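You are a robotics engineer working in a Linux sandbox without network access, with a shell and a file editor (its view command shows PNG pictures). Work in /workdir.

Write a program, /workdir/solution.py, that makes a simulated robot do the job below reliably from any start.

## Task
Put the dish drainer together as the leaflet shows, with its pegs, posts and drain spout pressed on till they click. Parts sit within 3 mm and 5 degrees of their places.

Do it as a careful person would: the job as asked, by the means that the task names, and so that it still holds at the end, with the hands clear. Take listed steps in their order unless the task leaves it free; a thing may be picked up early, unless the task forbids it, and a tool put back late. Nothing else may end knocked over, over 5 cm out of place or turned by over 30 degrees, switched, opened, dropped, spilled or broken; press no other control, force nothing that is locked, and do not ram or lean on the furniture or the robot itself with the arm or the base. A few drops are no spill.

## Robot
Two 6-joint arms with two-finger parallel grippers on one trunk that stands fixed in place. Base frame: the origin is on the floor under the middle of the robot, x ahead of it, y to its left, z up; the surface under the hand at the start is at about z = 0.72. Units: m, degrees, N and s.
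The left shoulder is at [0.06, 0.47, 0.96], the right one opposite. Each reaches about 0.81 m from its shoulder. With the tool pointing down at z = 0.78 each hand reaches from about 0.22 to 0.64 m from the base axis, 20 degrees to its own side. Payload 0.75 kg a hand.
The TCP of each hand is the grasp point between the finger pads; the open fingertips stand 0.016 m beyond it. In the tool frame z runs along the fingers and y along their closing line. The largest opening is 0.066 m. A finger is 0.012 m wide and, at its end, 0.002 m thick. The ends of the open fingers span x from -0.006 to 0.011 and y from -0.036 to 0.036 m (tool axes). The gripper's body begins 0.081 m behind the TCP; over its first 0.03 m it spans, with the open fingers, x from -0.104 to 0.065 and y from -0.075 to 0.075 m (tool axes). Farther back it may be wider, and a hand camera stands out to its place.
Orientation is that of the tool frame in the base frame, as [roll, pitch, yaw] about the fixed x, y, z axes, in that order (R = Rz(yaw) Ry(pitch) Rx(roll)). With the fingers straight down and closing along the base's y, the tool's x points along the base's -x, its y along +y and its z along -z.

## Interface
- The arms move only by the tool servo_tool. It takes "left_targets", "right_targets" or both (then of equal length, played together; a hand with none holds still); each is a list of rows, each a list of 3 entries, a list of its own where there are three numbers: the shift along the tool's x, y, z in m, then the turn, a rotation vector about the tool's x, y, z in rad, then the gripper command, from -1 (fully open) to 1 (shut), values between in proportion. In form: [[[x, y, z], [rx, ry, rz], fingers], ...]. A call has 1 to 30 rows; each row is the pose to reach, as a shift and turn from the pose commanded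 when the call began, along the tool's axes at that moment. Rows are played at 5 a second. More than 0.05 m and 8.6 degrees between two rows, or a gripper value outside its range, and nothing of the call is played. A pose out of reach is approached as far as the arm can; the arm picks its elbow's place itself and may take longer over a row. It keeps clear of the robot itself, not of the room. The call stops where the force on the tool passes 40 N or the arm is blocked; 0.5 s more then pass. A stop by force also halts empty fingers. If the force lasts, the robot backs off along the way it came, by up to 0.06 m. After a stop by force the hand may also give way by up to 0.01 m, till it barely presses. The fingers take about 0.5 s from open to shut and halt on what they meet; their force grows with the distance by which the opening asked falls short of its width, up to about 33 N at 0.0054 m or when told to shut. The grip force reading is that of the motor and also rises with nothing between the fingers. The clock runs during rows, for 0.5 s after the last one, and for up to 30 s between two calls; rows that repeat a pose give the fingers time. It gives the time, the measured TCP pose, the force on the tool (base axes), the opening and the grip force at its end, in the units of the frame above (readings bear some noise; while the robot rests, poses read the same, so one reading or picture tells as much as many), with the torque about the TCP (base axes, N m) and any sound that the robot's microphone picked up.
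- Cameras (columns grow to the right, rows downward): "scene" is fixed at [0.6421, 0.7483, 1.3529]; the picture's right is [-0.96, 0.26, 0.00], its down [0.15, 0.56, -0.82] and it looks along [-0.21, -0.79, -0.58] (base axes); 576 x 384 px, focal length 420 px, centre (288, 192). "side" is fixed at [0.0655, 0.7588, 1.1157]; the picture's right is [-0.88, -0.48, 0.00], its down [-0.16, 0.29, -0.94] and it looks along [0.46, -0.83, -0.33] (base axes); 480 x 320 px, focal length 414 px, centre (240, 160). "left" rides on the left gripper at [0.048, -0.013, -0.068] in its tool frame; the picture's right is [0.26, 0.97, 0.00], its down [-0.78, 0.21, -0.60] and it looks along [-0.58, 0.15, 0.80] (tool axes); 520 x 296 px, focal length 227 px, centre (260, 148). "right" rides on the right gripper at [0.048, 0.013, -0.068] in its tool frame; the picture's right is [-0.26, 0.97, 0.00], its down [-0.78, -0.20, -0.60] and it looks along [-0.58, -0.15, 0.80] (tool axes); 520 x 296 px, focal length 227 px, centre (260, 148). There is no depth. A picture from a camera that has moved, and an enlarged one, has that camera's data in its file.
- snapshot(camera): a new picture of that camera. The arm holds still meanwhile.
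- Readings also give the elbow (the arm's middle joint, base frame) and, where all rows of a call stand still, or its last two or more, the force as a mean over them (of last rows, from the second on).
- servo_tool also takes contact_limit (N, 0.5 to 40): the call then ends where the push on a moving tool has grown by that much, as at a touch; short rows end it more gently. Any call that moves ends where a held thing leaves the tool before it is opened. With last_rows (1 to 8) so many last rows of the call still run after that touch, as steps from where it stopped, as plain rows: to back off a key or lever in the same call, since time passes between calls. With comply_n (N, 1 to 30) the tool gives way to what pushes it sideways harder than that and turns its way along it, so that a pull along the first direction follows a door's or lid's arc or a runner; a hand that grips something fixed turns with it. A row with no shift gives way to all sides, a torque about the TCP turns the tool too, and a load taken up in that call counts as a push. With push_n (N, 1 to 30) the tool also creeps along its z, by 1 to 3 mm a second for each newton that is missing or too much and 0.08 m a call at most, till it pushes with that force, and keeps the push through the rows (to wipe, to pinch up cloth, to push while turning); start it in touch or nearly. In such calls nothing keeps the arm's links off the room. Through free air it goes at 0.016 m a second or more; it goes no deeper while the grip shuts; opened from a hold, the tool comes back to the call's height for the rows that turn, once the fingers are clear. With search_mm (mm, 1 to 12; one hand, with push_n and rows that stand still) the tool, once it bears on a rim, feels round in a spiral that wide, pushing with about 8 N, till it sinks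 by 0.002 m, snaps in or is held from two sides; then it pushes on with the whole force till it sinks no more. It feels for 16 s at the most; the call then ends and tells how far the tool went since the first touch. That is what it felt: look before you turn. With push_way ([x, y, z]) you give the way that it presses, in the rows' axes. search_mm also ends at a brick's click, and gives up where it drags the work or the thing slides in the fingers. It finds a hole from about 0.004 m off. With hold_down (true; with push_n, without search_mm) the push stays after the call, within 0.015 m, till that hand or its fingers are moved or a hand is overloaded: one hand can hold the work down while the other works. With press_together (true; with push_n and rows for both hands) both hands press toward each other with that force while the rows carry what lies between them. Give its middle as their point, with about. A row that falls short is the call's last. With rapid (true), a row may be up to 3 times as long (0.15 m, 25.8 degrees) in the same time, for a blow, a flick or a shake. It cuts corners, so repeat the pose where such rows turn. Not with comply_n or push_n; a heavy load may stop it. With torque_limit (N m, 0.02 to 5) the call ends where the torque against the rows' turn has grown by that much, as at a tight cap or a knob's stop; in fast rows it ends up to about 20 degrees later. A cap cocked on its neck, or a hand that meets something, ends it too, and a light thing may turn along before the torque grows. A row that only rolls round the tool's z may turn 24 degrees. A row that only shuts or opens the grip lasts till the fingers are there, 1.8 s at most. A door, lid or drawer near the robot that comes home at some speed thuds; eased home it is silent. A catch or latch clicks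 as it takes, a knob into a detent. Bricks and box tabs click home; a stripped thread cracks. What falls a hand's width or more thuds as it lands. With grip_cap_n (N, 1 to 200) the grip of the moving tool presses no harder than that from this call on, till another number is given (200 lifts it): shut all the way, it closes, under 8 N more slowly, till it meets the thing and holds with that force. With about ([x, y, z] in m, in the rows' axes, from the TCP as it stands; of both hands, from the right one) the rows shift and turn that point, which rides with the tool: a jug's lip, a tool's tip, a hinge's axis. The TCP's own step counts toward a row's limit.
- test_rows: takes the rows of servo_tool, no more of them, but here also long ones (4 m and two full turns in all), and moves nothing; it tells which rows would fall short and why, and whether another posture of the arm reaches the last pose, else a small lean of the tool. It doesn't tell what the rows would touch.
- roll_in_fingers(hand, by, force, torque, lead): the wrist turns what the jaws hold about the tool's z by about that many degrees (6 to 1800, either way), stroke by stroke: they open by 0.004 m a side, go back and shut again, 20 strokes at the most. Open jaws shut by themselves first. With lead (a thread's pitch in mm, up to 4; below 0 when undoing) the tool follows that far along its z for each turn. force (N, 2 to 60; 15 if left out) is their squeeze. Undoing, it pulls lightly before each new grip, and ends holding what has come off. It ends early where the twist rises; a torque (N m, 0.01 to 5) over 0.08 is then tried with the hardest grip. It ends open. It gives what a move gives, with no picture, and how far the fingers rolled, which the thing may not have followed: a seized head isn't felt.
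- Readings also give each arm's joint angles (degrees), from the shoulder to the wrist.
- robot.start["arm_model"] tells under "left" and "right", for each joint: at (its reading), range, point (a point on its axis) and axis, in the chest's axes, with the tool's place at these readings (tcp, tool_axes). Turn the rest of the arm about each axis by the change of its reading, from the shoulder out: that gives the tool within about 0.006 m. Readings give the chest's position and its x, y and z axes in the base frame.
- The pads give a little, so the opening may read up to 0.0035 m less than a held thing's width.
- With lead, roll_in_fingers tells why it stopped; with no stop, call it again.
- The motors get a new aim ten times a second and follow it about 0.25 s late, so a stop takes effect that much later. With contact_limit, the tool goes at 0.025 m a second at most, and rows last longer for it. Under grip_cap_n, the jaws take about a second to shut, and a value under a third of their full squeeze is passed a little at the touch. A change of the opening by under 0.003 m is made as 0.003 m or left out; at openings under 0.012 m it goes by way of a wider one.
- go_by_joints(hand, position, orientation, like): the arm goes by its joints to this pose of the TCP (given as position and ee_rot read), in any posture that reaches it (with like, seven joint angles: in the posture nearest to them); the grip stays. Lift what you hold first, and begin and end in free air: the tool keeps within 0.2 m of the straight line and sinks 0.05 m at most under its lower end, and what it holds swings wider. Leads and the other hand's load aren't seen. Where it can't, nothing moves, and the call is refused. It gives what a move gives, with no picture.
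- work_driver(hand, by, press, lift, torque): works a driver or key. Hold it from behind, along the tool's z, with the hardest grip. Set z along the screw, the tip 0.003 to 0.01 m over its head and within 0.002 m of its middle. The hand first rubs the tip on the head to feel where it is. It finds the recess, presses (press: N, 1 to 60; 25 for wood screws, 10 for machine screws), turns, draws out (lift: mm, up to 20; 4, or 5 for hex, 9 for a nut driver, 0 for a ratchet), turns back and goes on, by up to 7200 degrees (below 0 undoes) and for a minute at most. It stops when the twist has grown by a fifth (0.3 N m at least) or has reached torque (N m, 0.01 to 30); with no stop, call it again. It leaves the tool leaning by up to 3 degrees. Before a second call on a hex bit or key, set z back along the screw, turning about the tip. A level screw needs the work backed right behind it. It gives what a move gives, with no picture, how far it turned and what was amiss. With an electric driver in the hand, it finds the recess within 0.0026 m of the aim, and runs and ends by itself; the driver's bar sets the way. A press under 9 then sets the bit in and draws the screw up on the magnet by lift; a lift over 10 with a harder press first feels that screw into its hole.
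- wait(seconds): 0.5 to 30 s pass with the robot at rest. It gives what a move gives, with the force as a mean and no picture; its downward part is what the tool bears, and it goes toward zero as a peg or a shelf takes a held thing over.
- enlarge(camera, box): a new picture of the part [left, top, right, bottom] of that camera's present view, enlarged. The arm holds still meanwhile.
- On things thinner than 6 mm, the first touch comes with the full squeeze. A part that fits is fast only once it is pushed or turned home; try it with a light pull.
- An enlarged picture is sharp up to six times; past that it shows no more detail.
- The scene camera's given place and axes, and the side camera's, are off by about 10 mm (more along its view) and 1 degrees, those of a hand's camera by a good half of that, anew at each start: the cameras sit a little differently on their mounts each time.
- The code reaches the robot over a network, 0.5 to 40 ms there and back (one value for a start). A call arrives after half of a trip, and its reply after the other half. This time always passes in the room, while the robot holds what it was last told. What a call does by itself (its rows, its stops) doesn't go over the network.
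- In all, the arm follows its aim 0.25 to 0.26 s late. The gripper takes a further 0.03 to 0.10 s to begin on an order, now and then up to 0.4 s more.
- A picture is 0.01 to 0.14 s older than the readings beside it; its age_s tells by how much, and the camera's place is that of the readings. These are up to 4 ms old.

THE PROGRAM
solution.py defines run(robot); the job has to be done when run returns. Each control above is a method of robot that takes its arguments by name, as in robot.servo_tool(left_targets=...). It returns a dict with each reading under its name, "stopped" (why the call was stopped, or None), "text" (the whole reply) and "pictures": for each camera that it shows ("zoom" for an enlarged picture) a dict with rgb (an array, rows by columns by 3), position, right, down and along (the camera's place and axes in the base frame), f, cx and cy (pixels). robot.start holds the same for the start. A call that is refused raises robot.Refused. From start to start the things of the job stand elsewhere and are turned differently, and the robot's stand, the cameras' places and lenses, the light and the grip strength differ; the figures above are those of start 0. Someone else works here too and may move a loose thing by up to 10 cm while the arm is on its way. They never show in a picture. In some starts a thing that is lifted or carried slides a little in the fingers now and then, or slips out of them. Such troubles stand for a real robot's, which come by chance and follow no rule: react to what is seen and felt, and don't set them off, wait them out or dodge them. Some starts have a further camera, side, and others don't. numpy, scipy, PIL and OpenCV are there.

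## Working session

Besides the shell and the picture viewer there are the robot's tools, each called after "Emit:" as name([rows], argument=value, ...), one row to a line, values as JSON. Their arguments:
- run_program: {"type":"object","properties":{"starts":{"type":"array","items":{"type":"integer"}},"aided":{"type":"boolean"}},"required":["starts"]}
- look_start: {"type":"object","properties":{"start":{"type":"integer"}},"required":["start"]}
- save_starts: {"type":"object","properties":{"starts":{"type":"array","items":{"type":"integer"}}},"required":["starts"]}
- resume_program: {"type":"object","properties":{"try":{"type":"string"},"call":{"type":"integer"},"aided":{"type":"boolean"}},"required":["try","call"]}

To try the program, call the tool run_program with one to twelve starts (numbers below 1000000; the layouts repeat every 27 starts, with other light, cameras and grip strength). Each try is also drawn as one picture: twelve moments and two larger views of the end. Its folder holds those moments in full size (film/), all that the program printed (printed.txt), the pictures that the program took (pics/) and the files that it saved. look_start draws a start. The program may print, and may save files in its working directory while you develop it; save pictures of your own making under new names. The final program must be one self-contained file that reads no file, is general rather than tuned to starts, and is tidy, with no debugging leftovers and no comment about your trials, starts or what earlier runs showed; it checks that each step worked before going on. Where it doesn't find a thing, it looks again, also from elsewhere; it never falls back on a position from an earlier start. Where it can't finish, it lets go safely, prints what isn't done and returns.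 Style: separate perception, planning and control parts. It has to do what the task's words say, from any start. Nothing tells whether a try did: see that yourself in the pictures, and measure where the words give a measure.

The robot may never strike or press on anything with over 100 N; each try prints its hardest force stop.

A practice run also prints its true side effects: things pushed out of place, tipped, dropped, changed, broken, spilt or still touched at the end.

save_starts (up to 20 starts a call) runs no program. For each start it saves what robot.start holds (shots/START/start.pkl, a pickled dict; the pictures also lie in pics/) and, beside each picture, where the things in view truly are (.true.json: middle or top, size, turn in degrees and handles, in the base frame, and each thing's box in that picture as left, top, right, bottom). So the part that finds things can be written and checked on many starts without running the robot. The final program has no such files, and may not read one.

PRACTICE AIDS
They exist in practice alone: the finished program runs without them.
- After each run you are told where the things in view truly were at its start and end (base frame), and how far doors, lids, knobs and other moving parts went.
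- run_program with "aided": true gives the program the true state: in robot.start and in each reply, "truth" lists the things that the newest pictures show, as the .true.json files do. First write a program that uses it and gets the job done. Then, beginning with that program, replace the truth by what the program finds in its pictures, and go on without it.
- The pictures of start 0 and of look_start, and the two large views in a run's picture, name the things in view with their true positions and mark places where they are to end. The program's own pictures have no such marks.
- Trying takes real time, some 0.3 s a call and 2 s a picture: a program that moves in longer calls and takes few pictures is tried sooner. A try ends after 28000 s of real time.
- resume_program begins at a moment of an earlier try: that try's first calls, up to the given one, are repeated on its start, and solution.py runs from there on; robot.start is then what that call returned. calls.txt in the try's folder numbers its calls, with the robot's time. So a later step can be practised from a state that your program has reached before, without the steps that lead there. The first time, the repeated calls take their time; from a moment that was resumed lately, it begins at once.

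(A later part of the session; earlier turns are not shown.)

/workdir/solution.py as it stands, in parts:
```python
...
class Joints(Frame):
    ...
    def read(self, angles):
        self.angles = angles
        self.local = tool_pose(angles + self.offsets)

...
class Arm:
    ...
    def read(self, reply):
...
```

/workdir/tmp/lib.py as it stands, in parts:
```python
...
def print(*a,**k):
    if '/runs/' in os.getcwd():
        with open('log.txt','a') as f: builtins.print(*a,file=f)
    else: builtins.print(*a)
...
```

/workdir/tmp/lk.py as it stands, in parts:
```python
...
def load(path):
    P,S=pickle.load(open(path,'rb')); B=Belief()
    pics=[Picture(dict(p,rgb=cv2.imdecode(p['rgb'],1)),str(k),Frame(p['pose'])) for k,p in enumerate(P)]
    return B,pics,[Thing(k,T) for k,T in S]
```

```bash
cd /workdir && wc -l solution.py && cmp solution.py tmp/final_057.py && echo same && python3 -c "import ast;ast.parse(open('solution.py').read());print('ok')" && ls runs | tail -12
```

```text
2447 solution.py
same
ok
055_start2613
055_start2623
055_start2655
055_start2697
056_start2701
056_start2708
056_start2711
056_start2714
056_start2721
056_start2725
056_start2735
056_start2762
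```

Emit:
run_program(starts=[2781,2810,2838,2866,2895,2924,2953,2982,3014,3043])

```text
start 2781: the program ran to its end; ended at 1480 s after 1728 calls; force stops 0; side effects: none; picture: runs/057_start2781/film.png
truly, at the start (base frame, m): plate hoop middle [0.54, 0.28, 0.775], turned -90.0 degrees; plate hoop middle [0.54, 0.248, 0.775], turned -90.0 degrees; plate hoop middle [0.54, 0.216, 0.775], turned -90.0 degrees; plate hoop middle [0.54, 0.184, 0.775], turned -90.0 degrees; cutlery cup middle [0.423, 0.39, 0.757], turned 16.0 degrees; orange divider middle [0.4, 0.28, 0.774], turned -90.0 degrees; side rail middle [0.341, -0.214, 0.726], turned -87.0 degrees; side rail middle [0.637, -0.077, 0.726], turned -93.0 degrees; yellow tumbler peg middle [0.534, -0.318, 0.778], turned -90.0 degrees; yellow tumbler peg middle [0.534, -0.37, 0.778], turned -90.0 degrees; yellow tumbler peg middle [0.534, -0.422, 0.778], turned -90.0 degrees; white corner post middle [0.586, -0.292, 0.772], turned -90.0 degrees; white corner post middle [0.586, -0.344, 0.772], turned -90.0 degrees; white corner post middle [0.586, -0.396, 0.772], turned -90.0 degrees; white corner post middle [0.586, -0.448, 0.772], turned -90.0 degrees; grey drain spout middle [0.469, -0.248, 0.73], turned -5.0 degrees
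truly, at the end (base frame, m): plate hoop middle [0.491, -0.036, 0.783], turned -90.0 degrees; plate hoop middle [0.491, -0.004, 0.783], turned -90.0 degrees; plate hoop middle [0.492, 0.028, 0.783], turned -90.0 degrees; plate hoop middle [0.492, 0.06, 0.783], turned -90.0 degrees; cutlery cup middle [0.525, -0.16, 0.773], turned 90.0 degrees; orange divider middle [0.525, -0.159, 0.786], turned -90.0 degrees; side rail middle [0.582, -0.051, 0.831], turned -90.0 degrees; side rail middle [0.401, -0.049, 0.831], turned -90.0 degrees; yellow tumbler peg middle [0.531, -0.084, 0.791], turned -150.0 degrees; yellow tumbler peg middle [0.451, -0.084, 0.791], turned -150.0 degrees; yellow tumbler peg middle [0.451, -0.158, 0.791], turned -30.0 degrees; white corner post middle [0.582, 0.095, 0.798], turned -60.0 degrees; white corner post middle [0.402, 0.095, 0.798], turned -165.0 degrees; white corner post middle [0.581, -0.195, 0.798], turned -150.0 degrees; white corner post middle [0.401, -0.195, 0.798], turned -135.0 degrees; grey drain spout middle [0.446, -0.239, 0.743], turned 180.0 degrees
The drainer is put together.

start 2810: the program ran to its end; ended at 1722 s after 2016 calls; force stops 0; side effects: none; picture: runs/057_start2810/film.png
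truly, at the start (base frame, m): plate hoop middle [0.54, 0.28, 0.775], turned -90.0 degrees; plate hoop middle [0.54, 0.248, 0.775], turned -90.0 degrees; plate hoop middle [0.54, 0.216, 0.775], turned -90.0 degrees; plate hoop middle [0.54, 0.184, 0.775], turned -90.0 degrees; cutlery cup middle [0.44, 0.163, 0.757], turned 2.0 degrees; orange divider middle [0.4, 0.28, 0.774], turned -90.0 degrees; side rail middle [0.324, -0.107, 0.726], turned -93.0 degrees; side rail middle [0.655, 0.109, 0.726], turned -91.0 degrees; yellow tumbler peg middle [0.534, -0.318, 0.778], turned -90.0 degrees; yellow tumbler peg middle [0.534, -0.37, 0.778], turned -90.0 degrees; yellow tumbler peg middle [0.534, -0.422, 0.778], turned -90.0 degrees; white corner post middle [0.586, -0.292, 0.772], turned -90.0 degrees; white corner post middle [0.586, -0.344, 0.772], turned -90.0 degrees; white corner post middle [0.586, -0.396, 0.772], turned -90.0 degrees; white corner post middle [0.586, -0.448, 0.772], turned -90.0 degrees; grey drain spout middle [0.411, -0.327, 0.73], turned -149.0 degrees
truly, at the end (base frame, m): plate hoop middle [0.493, -0.033, 0.783], turned -90.0 degrees; plate hoop middle [0.492, -0.001, 0.783], turned -90.0 degrees; plate hoop middle [0.492, 0.031, 0.783], turned -90.0 degrees; plate hoop middle [0.492, 0.063, 0.783], turned -90.0 degrees; cutlery cup middle [0.527, -0.156, 0.773], turned -90.0 degrees; orange divider middle [0.528, -0.156, 0.786], turned -90.0 degrees; side rail middle [0.582, -0.047, 0.831], turned -90.0 degrees; side rail middle [0.403, -0.047, 0.831], turned -90.0 degrees; yellow tumbler peg middle [0.533, -0.08, 0.791], turned -74.0 degrees; yellow tumbler peg middle [0.453, -0.081, 0.791], turned -90.0 degrees; yellow tumbler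 peg middle [0.453, -0.155, 0.791], turned -75.0 degrees; white corner post middle [0.582, 0.099, 0.798], turned -44.0 degrees; white corner post middle [0.402, 0.098, 0.798], turned -163.0 degrees; white corner post middle [0.583, -0.191, 0.798], turned -166.0 degrees; white corner post middle [0.403, -0.192, 0.798], turned -91.0 degrees; grey drain spout middle [0.448, -0.236, 0.743], turned -180.0 degrees
The drainer is put together.

start 2838: the program ran to its end; ended at 1555 s after 1838 calls; force stops 0; side effects: none; picture: runs/057_start2838/film.png
truly, at the start (base frame, m): plate hoop middle [0.49, 0.33, 0.775], turned -90.0 degrees; plate hoop middle [0.49, 0.298, 0.775], turned -90.0 degrees; plate hoop middle [0.49, 0.266, 0.775], turned -90.0 degrees; plate hoop middle [0.49, 0.234, 0.775], turned -90.0 degrees; cutlery cup middle [0.59, 0.285, 0.757], turned -110.0 degrees; orange divider middle [0.35, 0.33, 0.774], turned -90.0 degrees; side rail middle [0.295, -0.047, 0.726], turned -94.0 degrees; side rail middle [0.597, -0.02, 0.726], turned -92.0 degrees; yellow tumbler peg middle [0.484, -0.268, 0.778], turned -90.0 degrees; yellow tumbler peg middle [0.484, -0.32, 0.778], turned -90.0 degrees; yellow tumbler peg middle [0.484, -0.372, 0.778], turned -90.0 degrees; white corner post middle [0.536, -0.242, 0.772], turned -90.0 degrees; white corner post middle [0.536, -0.294, 0.772], turned -90.0 degrees; white corner post middle [0.536, -0.346, 0.772], turned -90.0 degrees; white corner post middle [0.536, -0.398, 0.772], turned -90.0 degrees; grey drain spout middle [0.356, -0.36, 0.73], turned -108.0 degrees
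truly, at the end (base frame, m): plate hoop middle [0.44, 0.112, 0.783], turned -90.0 degrees; plate hoop middle [0.44, 0.08, 0.783], turned -90.0 degrees; plate hoop middle [0.441, 0.047, 0.783], turned 90.0 degrees; plate hoop middle [0.44, 0.016, 0.783], turned 90.0 degrees; cutlery cup middle [0.475, -0.108, 0.773], turned 90.0 degrees; orange divider middle [0.474, -0.109, 0.786], turned -90.0 degrees; side rail middle [0.531, 0.002, 0.831], turned -90.0 degrees; side rail middle [0.351, 0.002, 0.831], turned -90.0 degrees; yellow tumbler peg middle [0.481, -0.032, 0.791], turned -163.0 degrees; yellow tumbler peg middle [0.401, -0.033, 0.791], turned -89.0 degrees; yellow tumbler peg middle [0.401, -0.107, 0.791], turned -135.0 degrees; white corner post middle [0.53, 0.147, 0.798], turned -75.0 degrees; white corner post middle [0.35, 0.146, 0.798], turned -90.0 degrees; white corner post middle [0.531, -0.143, 0.798], turned -135.0 degrees; white corner post middle [0.351, -0.144, 0.798], turned 30.0 degrees; grey drain spout middle [0.396, -0.188, 0.743], turned -180.0 degrees
Letting go of the peg in its seat: out of the right arm's reach
Trying again: the peg isn't where it was
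The drainer is put together.

start 2866: the program ran to its end; ended at 1539 s after 1742 calls; force stops 0; side effects: none; picture: runs/057_start2866/film.png
truly, at the start (base frame, m): plate hoop middle [0.49, 0.28, 0.775], turned -90.0 degrees; plate hoop middle [0.49, 0.248, 0.775], turned -90.0 degrees; plate hoop middle [0.49, 0.216, 0.775], turned -90.0 degrees; plate hoop middle [0.49, 0.184, 0.775], turned -90.0 degrees; cutlery cup middle [0.564, 0.377, 0.757], turned -40.0 degrees; orange divider middle [0.35, 0.28, 0.774], turned -90.0 degrees; side rail middle [0.277, -0.028, 0.726], turned -87.0 degrees; side rail middle [0.598, -0.122, 0.726], turned -83.0 degrees; yellow tumbler peg middle [0.484, -0.318, 0.778], turned -90.0 degrees; yellow tumbler peg middle [0.484, -0.37, 0.778], turned -90.0 degrees; yellow tumbler peg middle [0.484, -0.422, 0.778], turned -90.0 degrees; white corner post middle [0.536, -0.292, 0.772], turned -90.0 degrees; white corner post middle [0.536, -0.344, 0.772], turned -90.0 degrees; white corner post middle [0.536, -0.396, 0.772], turned -90.0 degrees; white corner post middle [0.536, -0.448, 0.772], turned -90.0 degrees; grey drain spout middle [0.376, -0.294, 0.73], turned -55.0 degrees
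truly, at the end (base frame, m): plate hoop middle [0.44, -0.035, 0.783], turned -90.0 degrees; plate hoop middle [0.44, 0.061, 0.783], turned -90.0 degrees; plate hoop middle [0.44, 0.029, 0.783], turned 90.0 degrees; plate hoop middle [0.44, -0.002, 0.783], turned 90.0 degrees; cutlery cup middle [0.474, -0.159, 0.773], turned -91.0 degrees; orange divider middle [0.474, -0.158, 0.786], turned -91.0 degrees; side rail middle [0.531, -0.048, 0.831], turned -90.0 degrees; side rail middle [0.351, -0.048, 0.831], turned -90.0 degrees; yellow tumbler peg middle [0.48, -0.082, 0.791], turned -105.0 degrees; yellow tumbler peg middle [0.4, -0.082, 0.791], turned -90.0 degrees; yellow tumbler peg middle [0.4, -0.156, 0.791], turned 75.0 degrees; white corner post middle [0.531, 0.096, 0.798], turned -108.0 degrees; white corner post middle [0.351, 0.097, 0.798], turned -151.0 degrees; white corner post middle [0.53, -0.194, 0.798], turned -133.0 degrees; white corner post middle [0.35, -0.193, 0.798], turned -89.0 degrees; grey drain spout middle [0.395, -0.237, 0.743], turned 180.0 degrees
Trying again: the rail isn't where it was
The drainer is put together.

start 2895: the program ran to its end; ended at 1750 s after 2345 calls; force stops 0; side effects: none; picture: runs/057_start2895/film.png
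truly, at the start (base frame, m): plate hoop middle [0.44, 0.38, 0.775], turned -90.0 degrees; plate hoop middle [0.44, 0.348, 0.775], turned -90.0 degrees; plate hoop middle [0.44, 0.316, 0.775], turned -90.0 degrees; plate hoop middle [0.44, 0.284, 0.775], turned -90.0 degrees; cutlery cup middle [0.309, 0.275, 0.757], turned 65.0 degrees; orange divider middle [0.3, 0.38, 0.774], turned -90.0 degrees; side rail middle [0.236, -0.006, 0.726], turned -96.0 degrees; side rail middle [0.537, 0.073, 0.726], turned -91.0 degrees; yellow tumbler peg middle [0.434, -0.218, 0.778], turned -90.0 degrees; yellow tumbler peg middle [0.434, -0.27, 0.778], turned -90.0 degrees; yellow tumbler peg middle [0.434, -0.322, 0.778], turned -90.0 degrees; white corner post middle [0.486, -0.192, 0.772], turned -90.0 degrees; white corner post middle [0.486, -0.244, 0.772], turned -90.0 degrees; white corner post middle [0.486, -0.296, 0.772], turned -90.0 degrees; white corner post middle [0.486, -0.348, 0.772], turned -90.0 degrees; grey drain spout middle [0.396, -0.378, 0.73], turned -108.0 degrees
truly, at the end (base frame, m): plate hoop middle [0.39, 0.161, 0.783], turned -90.0 degrees; plate hoop middle [0.39, 0.131, 0.783], turned 90.0 degrees; plate hoop middle [0.39, 0.098, 0.783], turned 90.0 degrees; plate hoop middle [0.39, 0.065, 0.783], turned 90.0 degrees; cutlery cup middle [0.424, -0.059, 0.773], turned 90.0 degrees; orange divider middle [0.425, -0.06, 0.786], turned 90.0 degrees; side rail middle [0.3, 0.052, 0.831], turned -90.0 degrees; side rail middle [0.48, 0.051, 0.831], turned -90.0 degrees; yellow tumbler peg middle [0.43, 0.017, 0.791], turned -135.0 degrees; yellow tumbler peg middle [0.35, 0.017, 0.791], turned 105.0 degrees; yellow tumbler peg middle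 [0.35, -0.057, 0.791], turned 105.0 degrees; white corner post middle [0.48, 0.196, 0.798], turned -127.0 degrees; white corner post middle [0.3, 0.196, 0.798], turned -93.0 degrees; white corner post middle [0.48, -0.094, 0.798], turned 105.0 degrees; white corner post middle [0.3, -0.094, 0.798], turned 90.0 degrees; grey drain spout middle [0.345, -0.138, 0.743], turned -180.0 degrees
Trying again: the rail isn't where it was
The drainer is put together.

start 2924: the program ran to its end; ended at 1590 s after 1836 calls; force stops 0; side effects: none; picture: runs/057_start2924/film.png
truly, at the start (base frame, m): plate hoop middle [0.44, 0.28, 0.775], turned -90.0 degrees; plate hoop middle [0.44, 0.248, 0.775], turned -90.0 degrees; plate hoop middle [0.44, 0.216, 0.775], turned -90.0 degrees; plate hoop middle [0.44, 0.184, 0.775], turned -90.0 degrees; cutlery cup middle [0.324, 0.184, 0.757], turned -45.0 degrees; orange divider middle [0.3, 0.28, 0.774], turned -90.0 degrees; side rail middle [0.229, -0.109, 0.726], turned -91.0 degrees; side rail middle [0.531, -0.088, 0.726], turned -92.0 degrees; yellow tumbler peg middle [0.434, -0.318, 0.778], turned -90.0 degrees; yellow tumbler peg middle [0.434, -0.37, 0.778], turned -90.0 degrees; yellow tumbler peg middle [0.434, -0.422, 0.778], turned -90.0 degrees; white corner post middle [0.486, -0.292, 0.772], turned -90.0 degrees; white corner post middle [0.486, -0.344, 0.772], turned -90.0 degrees; white corner post middle [0.486, -0.396, 0.772], turned -90.0 degrees; white corner post middle [0.486, -0.448, 0.772], turned -90.0 degrees; grey drain spout middle [0.347, -0.384, 0.73], turned -107.0 degrees
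truly, at the end (base frame, m): plate hoop middle [0.39, 0.06, 0.783], turned -90.0 degrees; plate hoop middle [0.39, 0.03, 0.783], turned 90.0 degrees; plate hoop middle [0.391, -0.004, 0.783], turned -90.0 degrees; plate hoop middle [0.391, -0.036, 0.783], turned 90.0 degrees; cutlery cup middle [0.425, -0.159, 0.773], turned 90.0 degrees; orange divider middle [0.425, -0.159, 0.786], turned -90.0 degrees; side rail middle [0.3, -0.05, 0.831], turned -90.0 degrees; side rail middle [0.481, -0.049, 0.831], turned -90.0 degrees; yellow tumbler peg middle [0.431, -0.084, 0.791], turned 90.0 degrees; yellow tumbler peg middle [0.351, -0.084, 0.791], turned 90.0 degrees; yellow tumbler peg middle [0.351, -0.158, 0.791], turned -165.0 degrees; white corner post middle [0.48, 0.095, 0.798], turned -121.0 degrees; white corner post middle [0.3, 0.095, 0.798], turned -105.0 degrees; white corner post middle [0.481, -0.195, 0.798], turned -16.0 degrees; white corner post middle [0.301, -0.195, 0.798], turned 45.0 degrees; grey drain spout middle [0.346, -0.239, 0.743], turned -180.0 degrees
The drainer is put together.

start 2953: the program ran to its end; ended at 1519 s after 1819 calls; force stops 0; side effects: none; picture: runs/057_start2953/film.png
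truly, at the start (base frame, m): plate hoop middle [0.49, 0.28, 0.775], turned -90.0 degrees; plate hoop middle [0.49, 0.248, 0.775], turned -90.0 degrees; plate hoop middle [0.49, 0.216, 0.775], turned -90.0 degrees; plate hoop middle [0.49, 0.184, 0.775], turned -90.0 degrees; cutlery cup middle [0.341, 0.409, 0.757], turned -4.0 degrees; orange divider middle [0.35, 0.28, 0.774], turned -90.0 degrees; side rail middle [0.29, -0.108, 0.726], turned -93.0 degrees; side rail middle [0.591, -0.232, 0.726], turned -91.0 degrees; yellow tumbler peg middle [0.484, -0.318, 0.778], turned -90.0 degrees; yellow tumbler peg middle [0.484, -0.37, 0.778], turned -90.0 degrees; yellow tumbler peg middle [0.484, -0.422, 0.778], turned -90.0 degrees; white corner post middle [0.536, -0.292, 0.772], turned -90.0 degrees; white corner post middle [0.536, -0.344, 0.772], turned -90.0 degrees; white corner post middle [0.536, -0.396, 0.772], turned -90.0 degrees; white corner post middle [0.536, -0.448, 0.772], turned -90.0 degrees; grey drain spout middle [0.38, -0.312, 0.73], turned -95.0 degrees
truly, at the end (base frame, m): plate hoop middle [0.438, -0.037, 0.783], turned -90.0 degrees; plate hoop middle [0.439, 0.058, 0.783], turned 89.0 degrees; plate hoop middle [0.438, 0.027, 0.783], turned 89.0 degrees; plate hoop middle [0.438, -0.005, 0.783], turned 89.0 degrees; cutlery cup middle [0.471, -0.161, 0.773], turned 90.0 degrees; orange divider middle [0.472, -0.161, 0.786], turned -90.0 degrees; side rail middle [0.347, -0.051, 0.831], turned -90.0 degrees; side rail middle [0.527, -0.052, 0.831], turned -90.0 degrees; yellow tumbler peg middle [0.477, -0.086, 0.791], turned -180.0 degrees; yellow tumbler peg middle [0.397, -0.085, 0.791], turned 180.0 degrees; yellow tumbler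 peg middle [0.397, -0.159, 0.791], turned 89.0 degrees; white corner post middle [0.529, 0.093, 0.798], turned -106.0 degrees; white corner post middle [0.349, 0.094, 0.798], turned -122.0 degrees; white corner post middle [0.526, -0.197, 0.798], turned 179.0 degrees; white corner post middle [0.346, -0.196, 0.798], turned -122.0 degrees; grey drain spout middle [0.391, -0.24, 0.743], turned -1.0 degrees
The drainer is put together.

start 2982: the program ran to its end; ended at 1500 s after 1809 calls; force stops 0; side effects: none; picture: runs/057_start2982/film.png
truly, at the start (base frame, m): plate hoop middle [0.49, 0.38, 0.775], turned -90.0 degrees; plate hoop middle [0.49, 0.348, 0.775], turned -90.0 degrees; plate hoop middle [0.49, 0.316, 0.775], turned -90.0 degrees; plate hoop middle [0.49, 0.284, 0.775], turned -90.0 degrees; cutlery cup middle [0.352, 0.475, 0.757], turned -86.0 degrees; orange divider middle [0.35, 0.38, 0.774], turned -90.0 degrees; side rail middle [0.294, 0.05, 0.726], turned -84.0 degrees; side rail middle [0.591, 0.042, 0.726], turned -97.0 degrees; yellow tumbler peg middle [0.484, -0.218, 0.778], turned -90.0 degrees; yellow tumbler peg middle [0.484, -0.27, 0.778], turned -90.0 degrees; yellow tumbler peg middle [0.484, -0.322, 0.778], turned -90.0 degrees; white corner post middle [0.536, -0.192, 0.772], turned -90.0 degrees; white corner post middle [0.536, -0.244, 0.772], turned -90.0 degrees; white corner post middle [0.536, -0.296, 0.772], turned -90.0 degrees; white corner post middle [0.536, -0.348, 0.772], turned -90.0 degrees; grey drain spout middle [0.347, -0.185, 0.73], turned -101.0 degrees
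truly, at the end (base frame, m): plate hoop middle [0.44, 0.164, 0.783], turned 90.0 degrees; plate hoop middle [0.44, 0.132, 0.783], turned 89.0 degrees; plate hoop middle [0.44, 0.1, 0.783], turned -90.0 degrees; plate hoop middle [0.44, 0.068, 0.783], turned -90.0 degrees; cutlery cup middle [0.472, -0.056, 0.773], turned -91.0 degrees; orange divider middle [0.472, -0.056, 0.786], turned -91.0 degrees; side rail middle [0.53, 0.053, 0.831], turned -91.0 degrees; side rail middle [0.35, 0.055, 0.831], turned -91.0 degrees; yellow tumbler peg middle [0.479, 0.02, 0.791], turned 60.0 degrees; yellow tumbler peg middle [0.399, 0.02, 0.791], turned 89.0 degrees; yellow tumbler peg middle [0.399, -0.054, 0.791], turned 90.0 degrees; white corner post middle [0.531, 0.198, 0.798], turned 0.0 degrees; white corner post middle [0.351, 0.2, 0.798], turned -91.0 degrees; white corner post middle [0.528, -0.092, 0.798], turned 150.0 degrees; white corner post middle [0.349, -0.09, 0.798], turned -62.0 degrees; grey drain spout middle [0.393, -0.135, 0.743], turned -1.0 degrees
Trying again: the rail isn't where it was
The drainer is put together.

start 3014: the program ran to its end; ended at 1471 s after 1653 calls; force stops 0; side effects: none; picture: runs/057_start3014/film.png
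truly, at the start (base frame, m): plate hoop middle [0.54, 0.28, 0.775], turned -90.0 degrees; plate hoop middle [0.54, 0.248, 0.775], turned -90.0 degrees; plate hoop middle [0.54, 0.216, 0.775], turned -90.0 degrees; plate hoop middle [0.54, 0.184, 0.775], turned -90.0 degrees; cutlery cup middle [0.644, 0.281, 0.757], turned -177.0 degrees; orange divider middle [0.4, 0.28, 0.774], turned -90.0 degrees; side rail middle [0.34, -0.053, 0.726], turned -95.0 degrees; side rail middle [0.645, -0.133, 0.726], turned -90.0 degrees; yellow tumbler peg middle [0.534, -0.318, 0.778], turned -90.0 degrees; yellow tumbler peg middle [0.534, -0.37, 0.778], turned -90.0 degrees; yellow tumbler peg middle [0.534, -0.422, 0.778], turned -90.0 degrees; white corner post middle [0.586, -0.292, 0.772], turned -90.0 degrees; white corner post middle [0.586, -0.344, 0.772], turned -90.0 degrees; white corner post middle [0.586, -0.396, 0.772], turned -90.0 degrees; white corner post middle [0.586, -0.448, 0.772], turned -90.0 degrees; grey drain spout middle [0.346, -0.323, 0.73], turned 7.0 degrees
truly, at the end (base frame, m): plate hoop middle [0.49, -0.037, 0.783], turned -90.0 degrees; plate hoop middle [0.49, -0.005, 0.783], turned -90.0 degrees; plate hoop middle [0.489, 0.028, 0.783], turned -90.0 degrees; plate hoop middle [0.489, 0.059, 0.783], turned -90.0 degrees; cutlery cup middle [0.525, -0.16, 0.773], turned 90.0 degrees; orange divider middle [0.525, -0.16, 0.786], turned -90.0 degrees; side rail middle [0.58, -0.05, 0.831], turned -90.0 degrees; side rail middle [0.399, -0.051, 0.831], turned -90.0 degrees; yellow tumbler peg middle [0.53, -0.084, 0.791], turned -59.0 degrees; yellow tumbler peg middle [0.45, -0.085, 0.791], turned 180.0 degrees; yellow tumbler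 peg middle [0.45, -0.159, 0.791], turned 91.0 degrees; white corner post middle [0.579, 0.095, 0.798], turned -60.0 degrees; white corner post middle [0.399, 0.094, 0.798], turned -77.0 degrees; white corner post middle [0.581, -0.195, 0.798], turned -122.0 degrees; white corner post middle [0.401, -0.196, 0.798], turned -45.0 degrees; grey drain spout middle [0.446, -0.24, 0.743], turned -179.0 degrees
Trying again: the rail isn't where it was
The drainer is put together.

start 3043: the program ran to its end; ended at 1484 s after 1835 calls; force stops 0; side effects: none; picture: runs/057_start3043/film.png
truly, at the start (base frame, m): plate hoop middle [0.49, 0.23, 0.775], turned -90.0 degrees; plate hoop middle [0.49, 0.198, 0.775], turned -90.0 degrees; plate hoop middle [0.49, 0.166, 0.775], turned -90.0 degrees; plate hoop middle [0.49, 0.134, 0.775], turned -90.0 degrees; cutlery cup middle [0.372, 0.124, 0.757], turned -88.0 degrees; orange divider middle [0.35, 0.23, 0.774], turned -90.0 degrees; side rail middle [0.275, -0.167, 0.726], turned -92.0 degrees; side rail middle [0.583, -0.119, 0.726], turned -92.0 degrees; yellow tumbler peg middle [0.484, -0.368, 0.778], turned -90.0 degrees; yellow tumbler peg middle [0.484, -0.42, 0.778], turned -90.0 degrees; yellow tumbler peg middle [0.484, -0.472, 0.778], turned -90.0 degrees; white corner post middle [0.536, -0.342, 0.772], turned -90.0 degrees; white corner post middle [0.536, -0.394, 0.772], turned -90.0 degrees; white corner post middle [0.536, -0.446, 0.772], turned -90.0 degrees; white corner post middle [0.536, -0.498, 0.772], turned -90.0 degrees; grey drain spout middle [0.414, -0.443, 0.73], turned 3.0 degrees
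truly, at the end (base frame, m): plate hoop middle [0.442, -0.083, 0.783], turned -90.0 degrees; plate hoop middle [0.441, -0.051, 0.783], turned -90.0 degrees; plate hoop middle [0.441, -0.019, 0.783], turned -90.0 degrees; plate hoop middle [0.441, 0.015, 0.783], turned -90.0 degrees; cutlery cup middle [0.477, -0.207, 0.773], turned -90.0 degrees; orange divider middle [0.477, -0.207, 0.786], turned -90.0 degrees; side rail middle [0.533, -0.096, 0.831], turned 90.0 degrees; side rail middle [0.352, -0.098, 0.831], turned -90.0 degrees; yellow tumbler peg middle [0.482, -0.131, 0.791], turned -105.0 degrees; yellow tumbler peg middle [0.402, -0.131, 0.791], turned -105.0 degrees; yellow tumbler peg middle [0.403, -0.205, 0.791], turned -120.0 degrees; white corner post middle [0.531, 0.049, 0.798], turned -106.0 degrees; white corner post middle [0.351, 0.047, 0.798], turned -151.0 degrees; white corner post middle [0.533, -0.241, 0.798], turned -76.0 degrees; white corner post middle [0.353, -0.243, 0.798], turned -45.0 degrees; grey drain spout middle [0.398, -0.287, 0.743], turned -180.0 degrees
The drainer is put together.
```

```bash
cd /workdir; grep -n -i "spout" solution.py | head -60; ls runs/057_start2953 runs/057_start2953/film
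```

```text
1:"""Puts the dish drainer together in the leaflet's order: hoops, pegs, cup, divider, spout, posts and rails.
407:def spout_shape():
505:          "divider": divider_shape(), "spout": spout_shape(), "rail": rail_shape(), "peg board": peg_board_shape(),
520:       ("divider stand", [("divider", seat(0, 0, 8))]), ("cup", []), ("rail", []), ("rail", []), ("spout", []))
524:            "divider": [(1, 0, 0.05)], "spout": [(1, 0, -0.055), Z], "rail": [Z, Y]}
1291:    "spout": Kind(24, 13.6, [(0, 0, 0)], True, grasps((0, 0, 30), Y, 16.6, 0, 6), grasps((0, 0, 30), Y, 16.6, 1, 3),
1306:         ("spout", "tray", [pose(NIPPLE * MM, turn_onto(Z, -Y))]),
runs/057_start2953:
calls.txt
film
film.png
pics
printed.txt
solution.py

runs/057_start2953/film:
00_0s.png
01_44s.png
02_110s.png
03_170s.png
04_248s.png
05_350s.png
06_539s.png
07_754s.png
08_984s.png
09_1157s.png
10_1354s.png
11_1519s.png
```

View /workdir/runs/057_start2953/film.png

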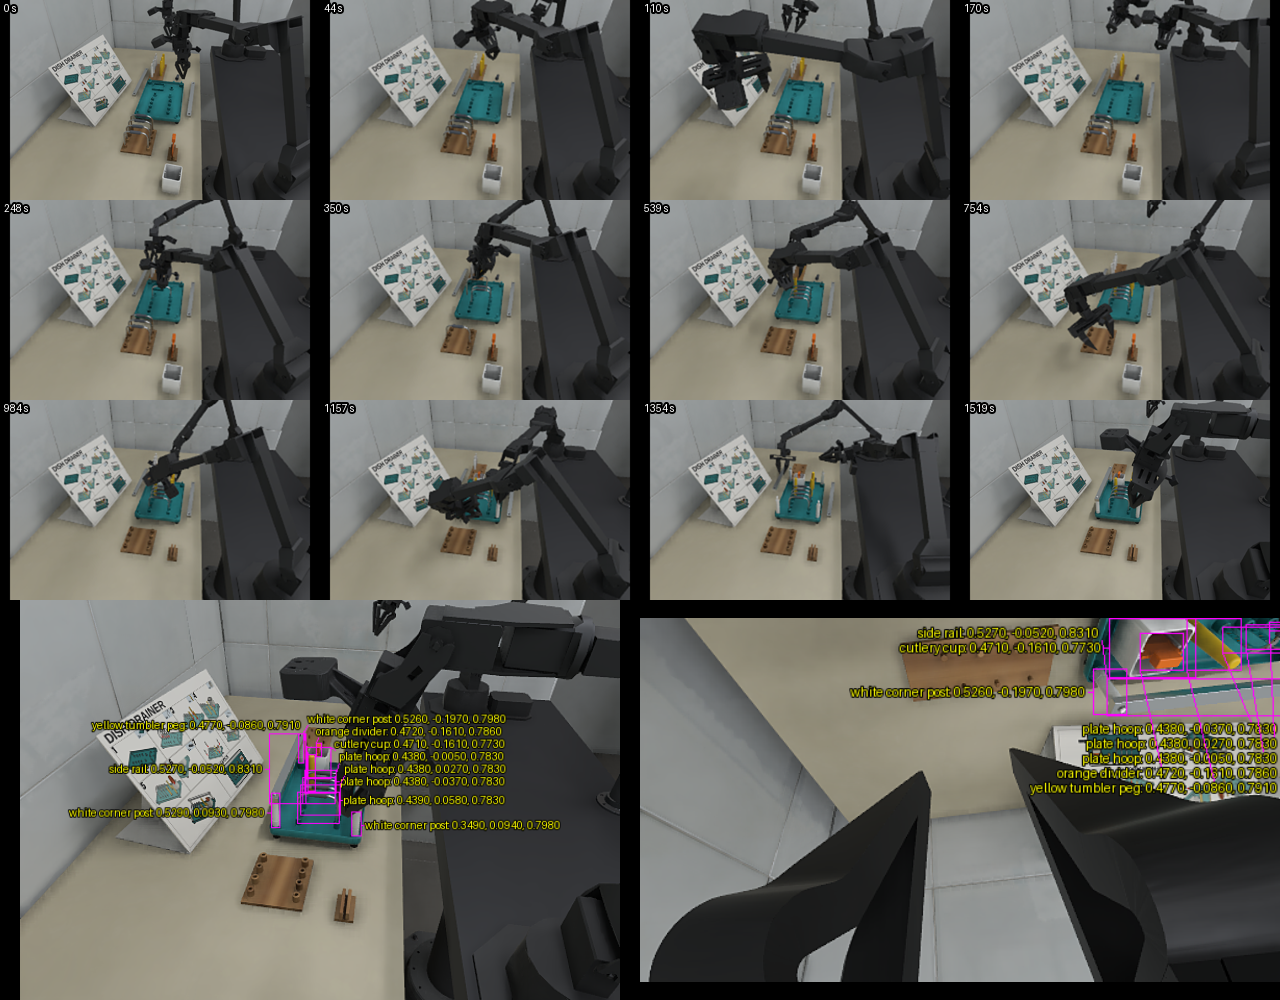

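```bash
cd /workdir && sed -n 400,420p solution.py; sed -n 1280,1312p solution.py; for s in 2953 2982 2781; do echo $s; grep -n -i "click" runs/057_start$s/calls.txt | head -12; head -3 runs/057_start$s/calls.txt; ls runs/057_start$s/pics | wc -l; done
```

```text
def divider_shape():
    s = Shape(ORANGE)
    s.block((-1.85, -24.15, 0), (1.85, 24.15, 74), (1, 10, 14))
    s.block((-5.65, -13.4, 74), (5.65, 13.4, 91.3), (3, 8, 5))
    return s.done()


def spout_shape():
    s = Shape(GREY)
    s.ring((0, 0, 0), 10.1, 20)
    s.stud(0, 0, 0, 15.4, 10.35, 7)
    s.stud(0, 0, 15.4, 49.7, 8.3, 12)
    return s.done()


def rail_shape():
    s = Shape(METAL)
    s.block((-156.8, -9.8, 0), (156.8, 9.8, 12.5), (40, 5, 2))
    for a in SIGNS:
        s.ring((a * 145, 0, 12.5), 4.9, 16)
    return s.done()
                 *(grasps((0, 0, 88), rot(X * roll * DEG) @ Y, 11.8, 4, 3) for roll in (-90, -75, 75, 90)),
                 *(grasps((sign * 31, 0, 86.4), Y, 5.8, 4, 5) for sign in SIGNS),
                 *(grasps((sign * 45, 0, 55), closing, 5.8, 4, 6) for sign in SIGNS for closing in (X, Y))),
    "peg": Kind(24, 13.8, [(0, 0, 0)], True, grasps((0, 0, 88), Y, 15, 0.3), grasps((0, 0, 72), Y, 16),
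                grasps((0, 0, 42), Y, 18, 0.3), *(grasps((0, 0, height), Y, 17, 4, 4.5) for height in (80, 55, 25))),
    "cup": Kind(2, 12.3, [(28, 28, 0), (-28, 28, 0), (28, -28, 0), (-28, -28, 0)], False,
                *(grasps(np.cross(Z, across) * aside + Z * height, across, 56, abs(aside) / 20 + abs(height - 58) / 40)
                  for across in (X, Y) for aside in (-13, 0, 13) for height in (62, 45, 25))),
    "divider": Kind(2, 68.5, [(0, 24, 0), (0, -24, 0)], False, grasps((0, 0, 84), X, 11.3, beyond=7),
                    grasps((0, 0, 83), Y, 26.8, 1, 3),
                    *(grasps((0, aside, height), X, 3.7, 0.5, 7) for aside in (-14, 14) for height in (62, 44))),
    "spout": Kind(24, 13.6, [(0, 0, 0)], True, grasps((0, 0, 30), Y, 16.6, 0, 6), grasps((0, 0, 30), Y, 16.6, 1, 3),
                  grasps((0, 0, 41), Y, 16.6, 1, 6), grasps((0, 0, 8), Y, 20.7, 1, 6),
                  *(grasps((0, 0, 24.85), sign * Z, 49.7, 3, 4, [0]) for sign in SIGNS)),
    "post": Kind(24, 14.4, [(0, 0, 0)], True, grasps((0, 0, 80), Y, 8.2, 0, 6),
                 *(grasps((0, 0, height), Y, 16, 3) for height in (60, 45, 24))),
    "rail": Kind(2, 16.3, [(145, 0, 0), (-145, 0, 0)], False, rail_grasps(pose(), 19.6, 0),
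                 rail_grasps(pose((0, -9.8 * MM, 6.25 * MM), turn_onto(Z, Y)), 12.5, 8)),
}


# The leaflet's steps: the kind of part, what it goes onto, and its seats there.
STEPS = (("hoop", "tray", [seat(0, y, TRAY_FLOOR) for y in HOOP_ROWS]),
         ("peg", "tray", [seat(x, y, 21) for x, y in PEG_STUDS]),
         ("cup", "tray", [seat(*CUP_FRAME[:2], TRAY_FLOOR)]),
         ("divider", "cup", [seat(0, 0, 3)]),
         ("spout", "tray", [pose(NIPPLE * MM, turn_onto(Z, -Y))]),
         ("post", "tray", [seat(x, y, 34.2) for x, y in CORNERS]),
         ("rail", "tray", [seat(x, 0, 104.1, math.pi / 2) for x in (90, -90)]))


# =============================================================================
# Planning, 2: grasps, handovers, places to watch from, and routes.
2953
1 0.8 s go_by_joints
2 1.6 s go_by_joints
3 4.3 s servo_tool
2080
2982
1 0.8 s go_by_joints
2 1.6 s go_by_joints
3 5.5 s servo_tool
2124
2781
1 0.8 s go_by_joints
2 1.5 s go_by_joints
3 4.5 s servo_tool
1922
```

```bash
cd /workdir && ls runs/057_start2953/pics | sed -n '1,12p'; python3 - <<'E'
import json,glob,numpy as np
from PIL import Image, ImageDraw
tiles=[]
for s,mid in ((2953,(0.391,-0.24,0.743)),(2982,(0.393,-0.135,0.743)),(2781,(0.446,-0.239,0.743))):
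    c=[]
    fs=sorted(glob.glob(f'runs/057_start{s}/pics/*.json'),key=lambda f:int(f.split('/')[-1].split('_')[0]))
    for i,f in enumerate(fs):
        d=json.load(open(f))
        if 'right' not in f.split('/')[-1] and 'left' not in f.split('/')[-1]: continue
        if i<len(fs)*0.66: continue
        v=np.array(mid)-np.array(d['position'])
        z=v@np.array(d['along'])
        if z<0.05: continue
        u=d['cx']+d['f']*(v@np.array(d['right']))/z; w=d['cy']+d['f']*(v@np.array(d['down']))/z
        if 50<u<470 and 40<w<200 and np.array(d['position'])[1]<mid[1]+0.03: c.append((i,z,f,u,w))
    print(s,len(fs),len(c))
    if not c: continue
    for k in np.linspace(0,len(c)-1,5).astype(int):
        i,z,f,u,w=c[k]
        g=glob.glob(f[:-5]+'.*'); g=[x for x in g if not x.endswith('json')][0]
        r=max(45,0.06*227/z)
        im=Image.open(g).convert('RGB').crop((int(u-r),int(w-r),int(u+r),int(w+r))).resize((250,250),Image.LANCZOS)
        ImageDraw.Draw(im).text((3,3),f'{s} {f.split("/")[-1]}',fill=(255,0,0))
        tiles.append(im)
W=Image.new('RGB',(1250,250*((len(tiles)+4)//5)))
for k,t in enumerate(tiles): W.paste(t,(k%5*250,k//5*250))
W.save('tmp/spout_check.png')
E
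```

```text
000_left.json
000_left.png
000_right.json
000_right.png
000_scene.json
000_scene.png
000_side.json
000_side.png
006_zoom.json
006_zoom.png
007_zoom.json
007_zoom.png
2953 1040 0
2982 1062 0
2781 961 0Traceback (most recent call last):
    fh = fp.fileno()
         ^^^^^^^^^
AttributeError: '_idat' object has no attribute 'fileno'

During handling of the above exception, another exception occurred:

Traceback (most recent call last):
  File "<stdin>", line 27, in <module>
ValueError: cannot write empty image
```

```bash
cd /workdir && ls runs/057_start2953/pics | grep json | sed 's/.*_//' | sort | uniq -c; cat runs/057_start2953/pics/006_zoom.json; echo; cat > tmp/spout_check.py <<'E'
import json,glob,numpy as np
from PIL import Image, ImageDraw
tiles=[]
for s,mid in ((2953,(0.391,-0.24,0.743)),(2982,(0.393,-0.135,0.743)),(2781,(0.446,-0.239,0.743))):
    c=[]
    fs=sorted(glob.glob(f'runs/057_start{s}/pics/*.json'),key=lambda f:int(f.split('/')[-1].split('_')[0]))
    for i,f in enumerate(fs):
        d=json.load(open(f))
        if 'position' not in d or i<len(fs)*0.62: continue
        v=np.array(mid)-np.array(d['position'])
        z=v@np.array(d['along'])
        if not 0.03<z<0.35: continue
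        u=d['cx']+d['f']*(v@np.array(d['right']))/z; w=d['cy']+d['f']*(v@np.array(d['down']))/z
        g=f[:-5]+'.png'
        W,H=Image.open(g).size
        if 0.1*W<u<0.9*W and 0.1*H<w<0.9*H: c.append((i,z,g,u,w,d['f']))
    print(s,len(fs),len(c))
    if not c: continue
    for k in np.linspace(0,len(c)-1,6).astype(int):
        i,z,g,u,w,ff=c[k]
        r=0.06*ff/z
        im=Image.open(g).convert('RGB').crop((int(u-r),int(w-r),int(u+r),int(w+r))).resize((230,230),Image.LANCZOS)
        ImageDraw.Draw(im).text((3,3),f'{s} {g.split("/")[-1]}',fill=(255,0,0))
        tiles.append(im)
W=Image.new('RGB',(1380,230*((len(tiles)+5)//6)))
for k,t in enumerate(tiles): W.paste(t,(k%6*230,k//6*230))
W.save('tmp/spout_check.png')
E
python3 tmp/spout_check.py
```

```text
      1 left.json
      1 right.json
      1 scene.json
      1 side.json
   1036 zoom.json
{"position": [0.3641, 0.0601, 1.1121], "right": [-0.4627, 0.8428, -0.275], "down": [0.7805, 0.5344, 0.3243], "along": [0.4203, -0.0645, -0.9051], "f": 234.0, "cx": 251.8, "cy": 152.6, "age_s": 0.082}
2953 1040 39
2982 1062 29
2781 961 38
```

View /workdir/tmp/spout_check.png

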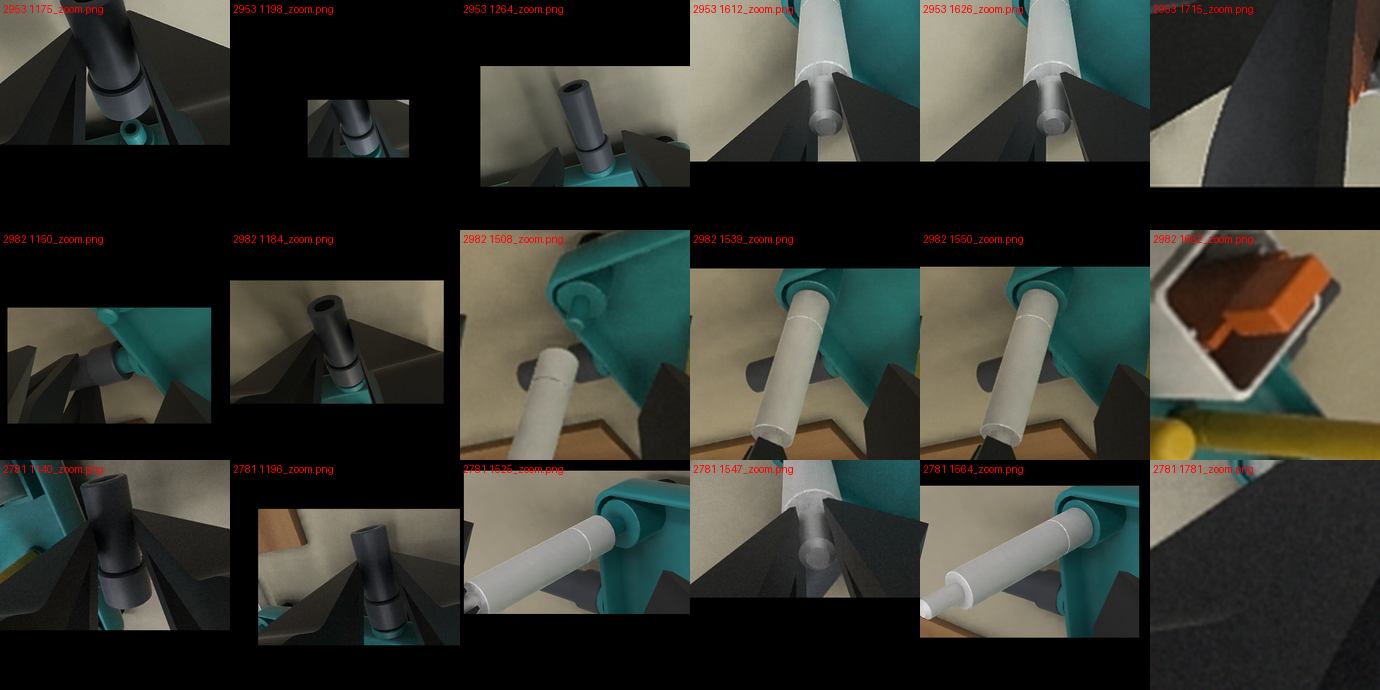

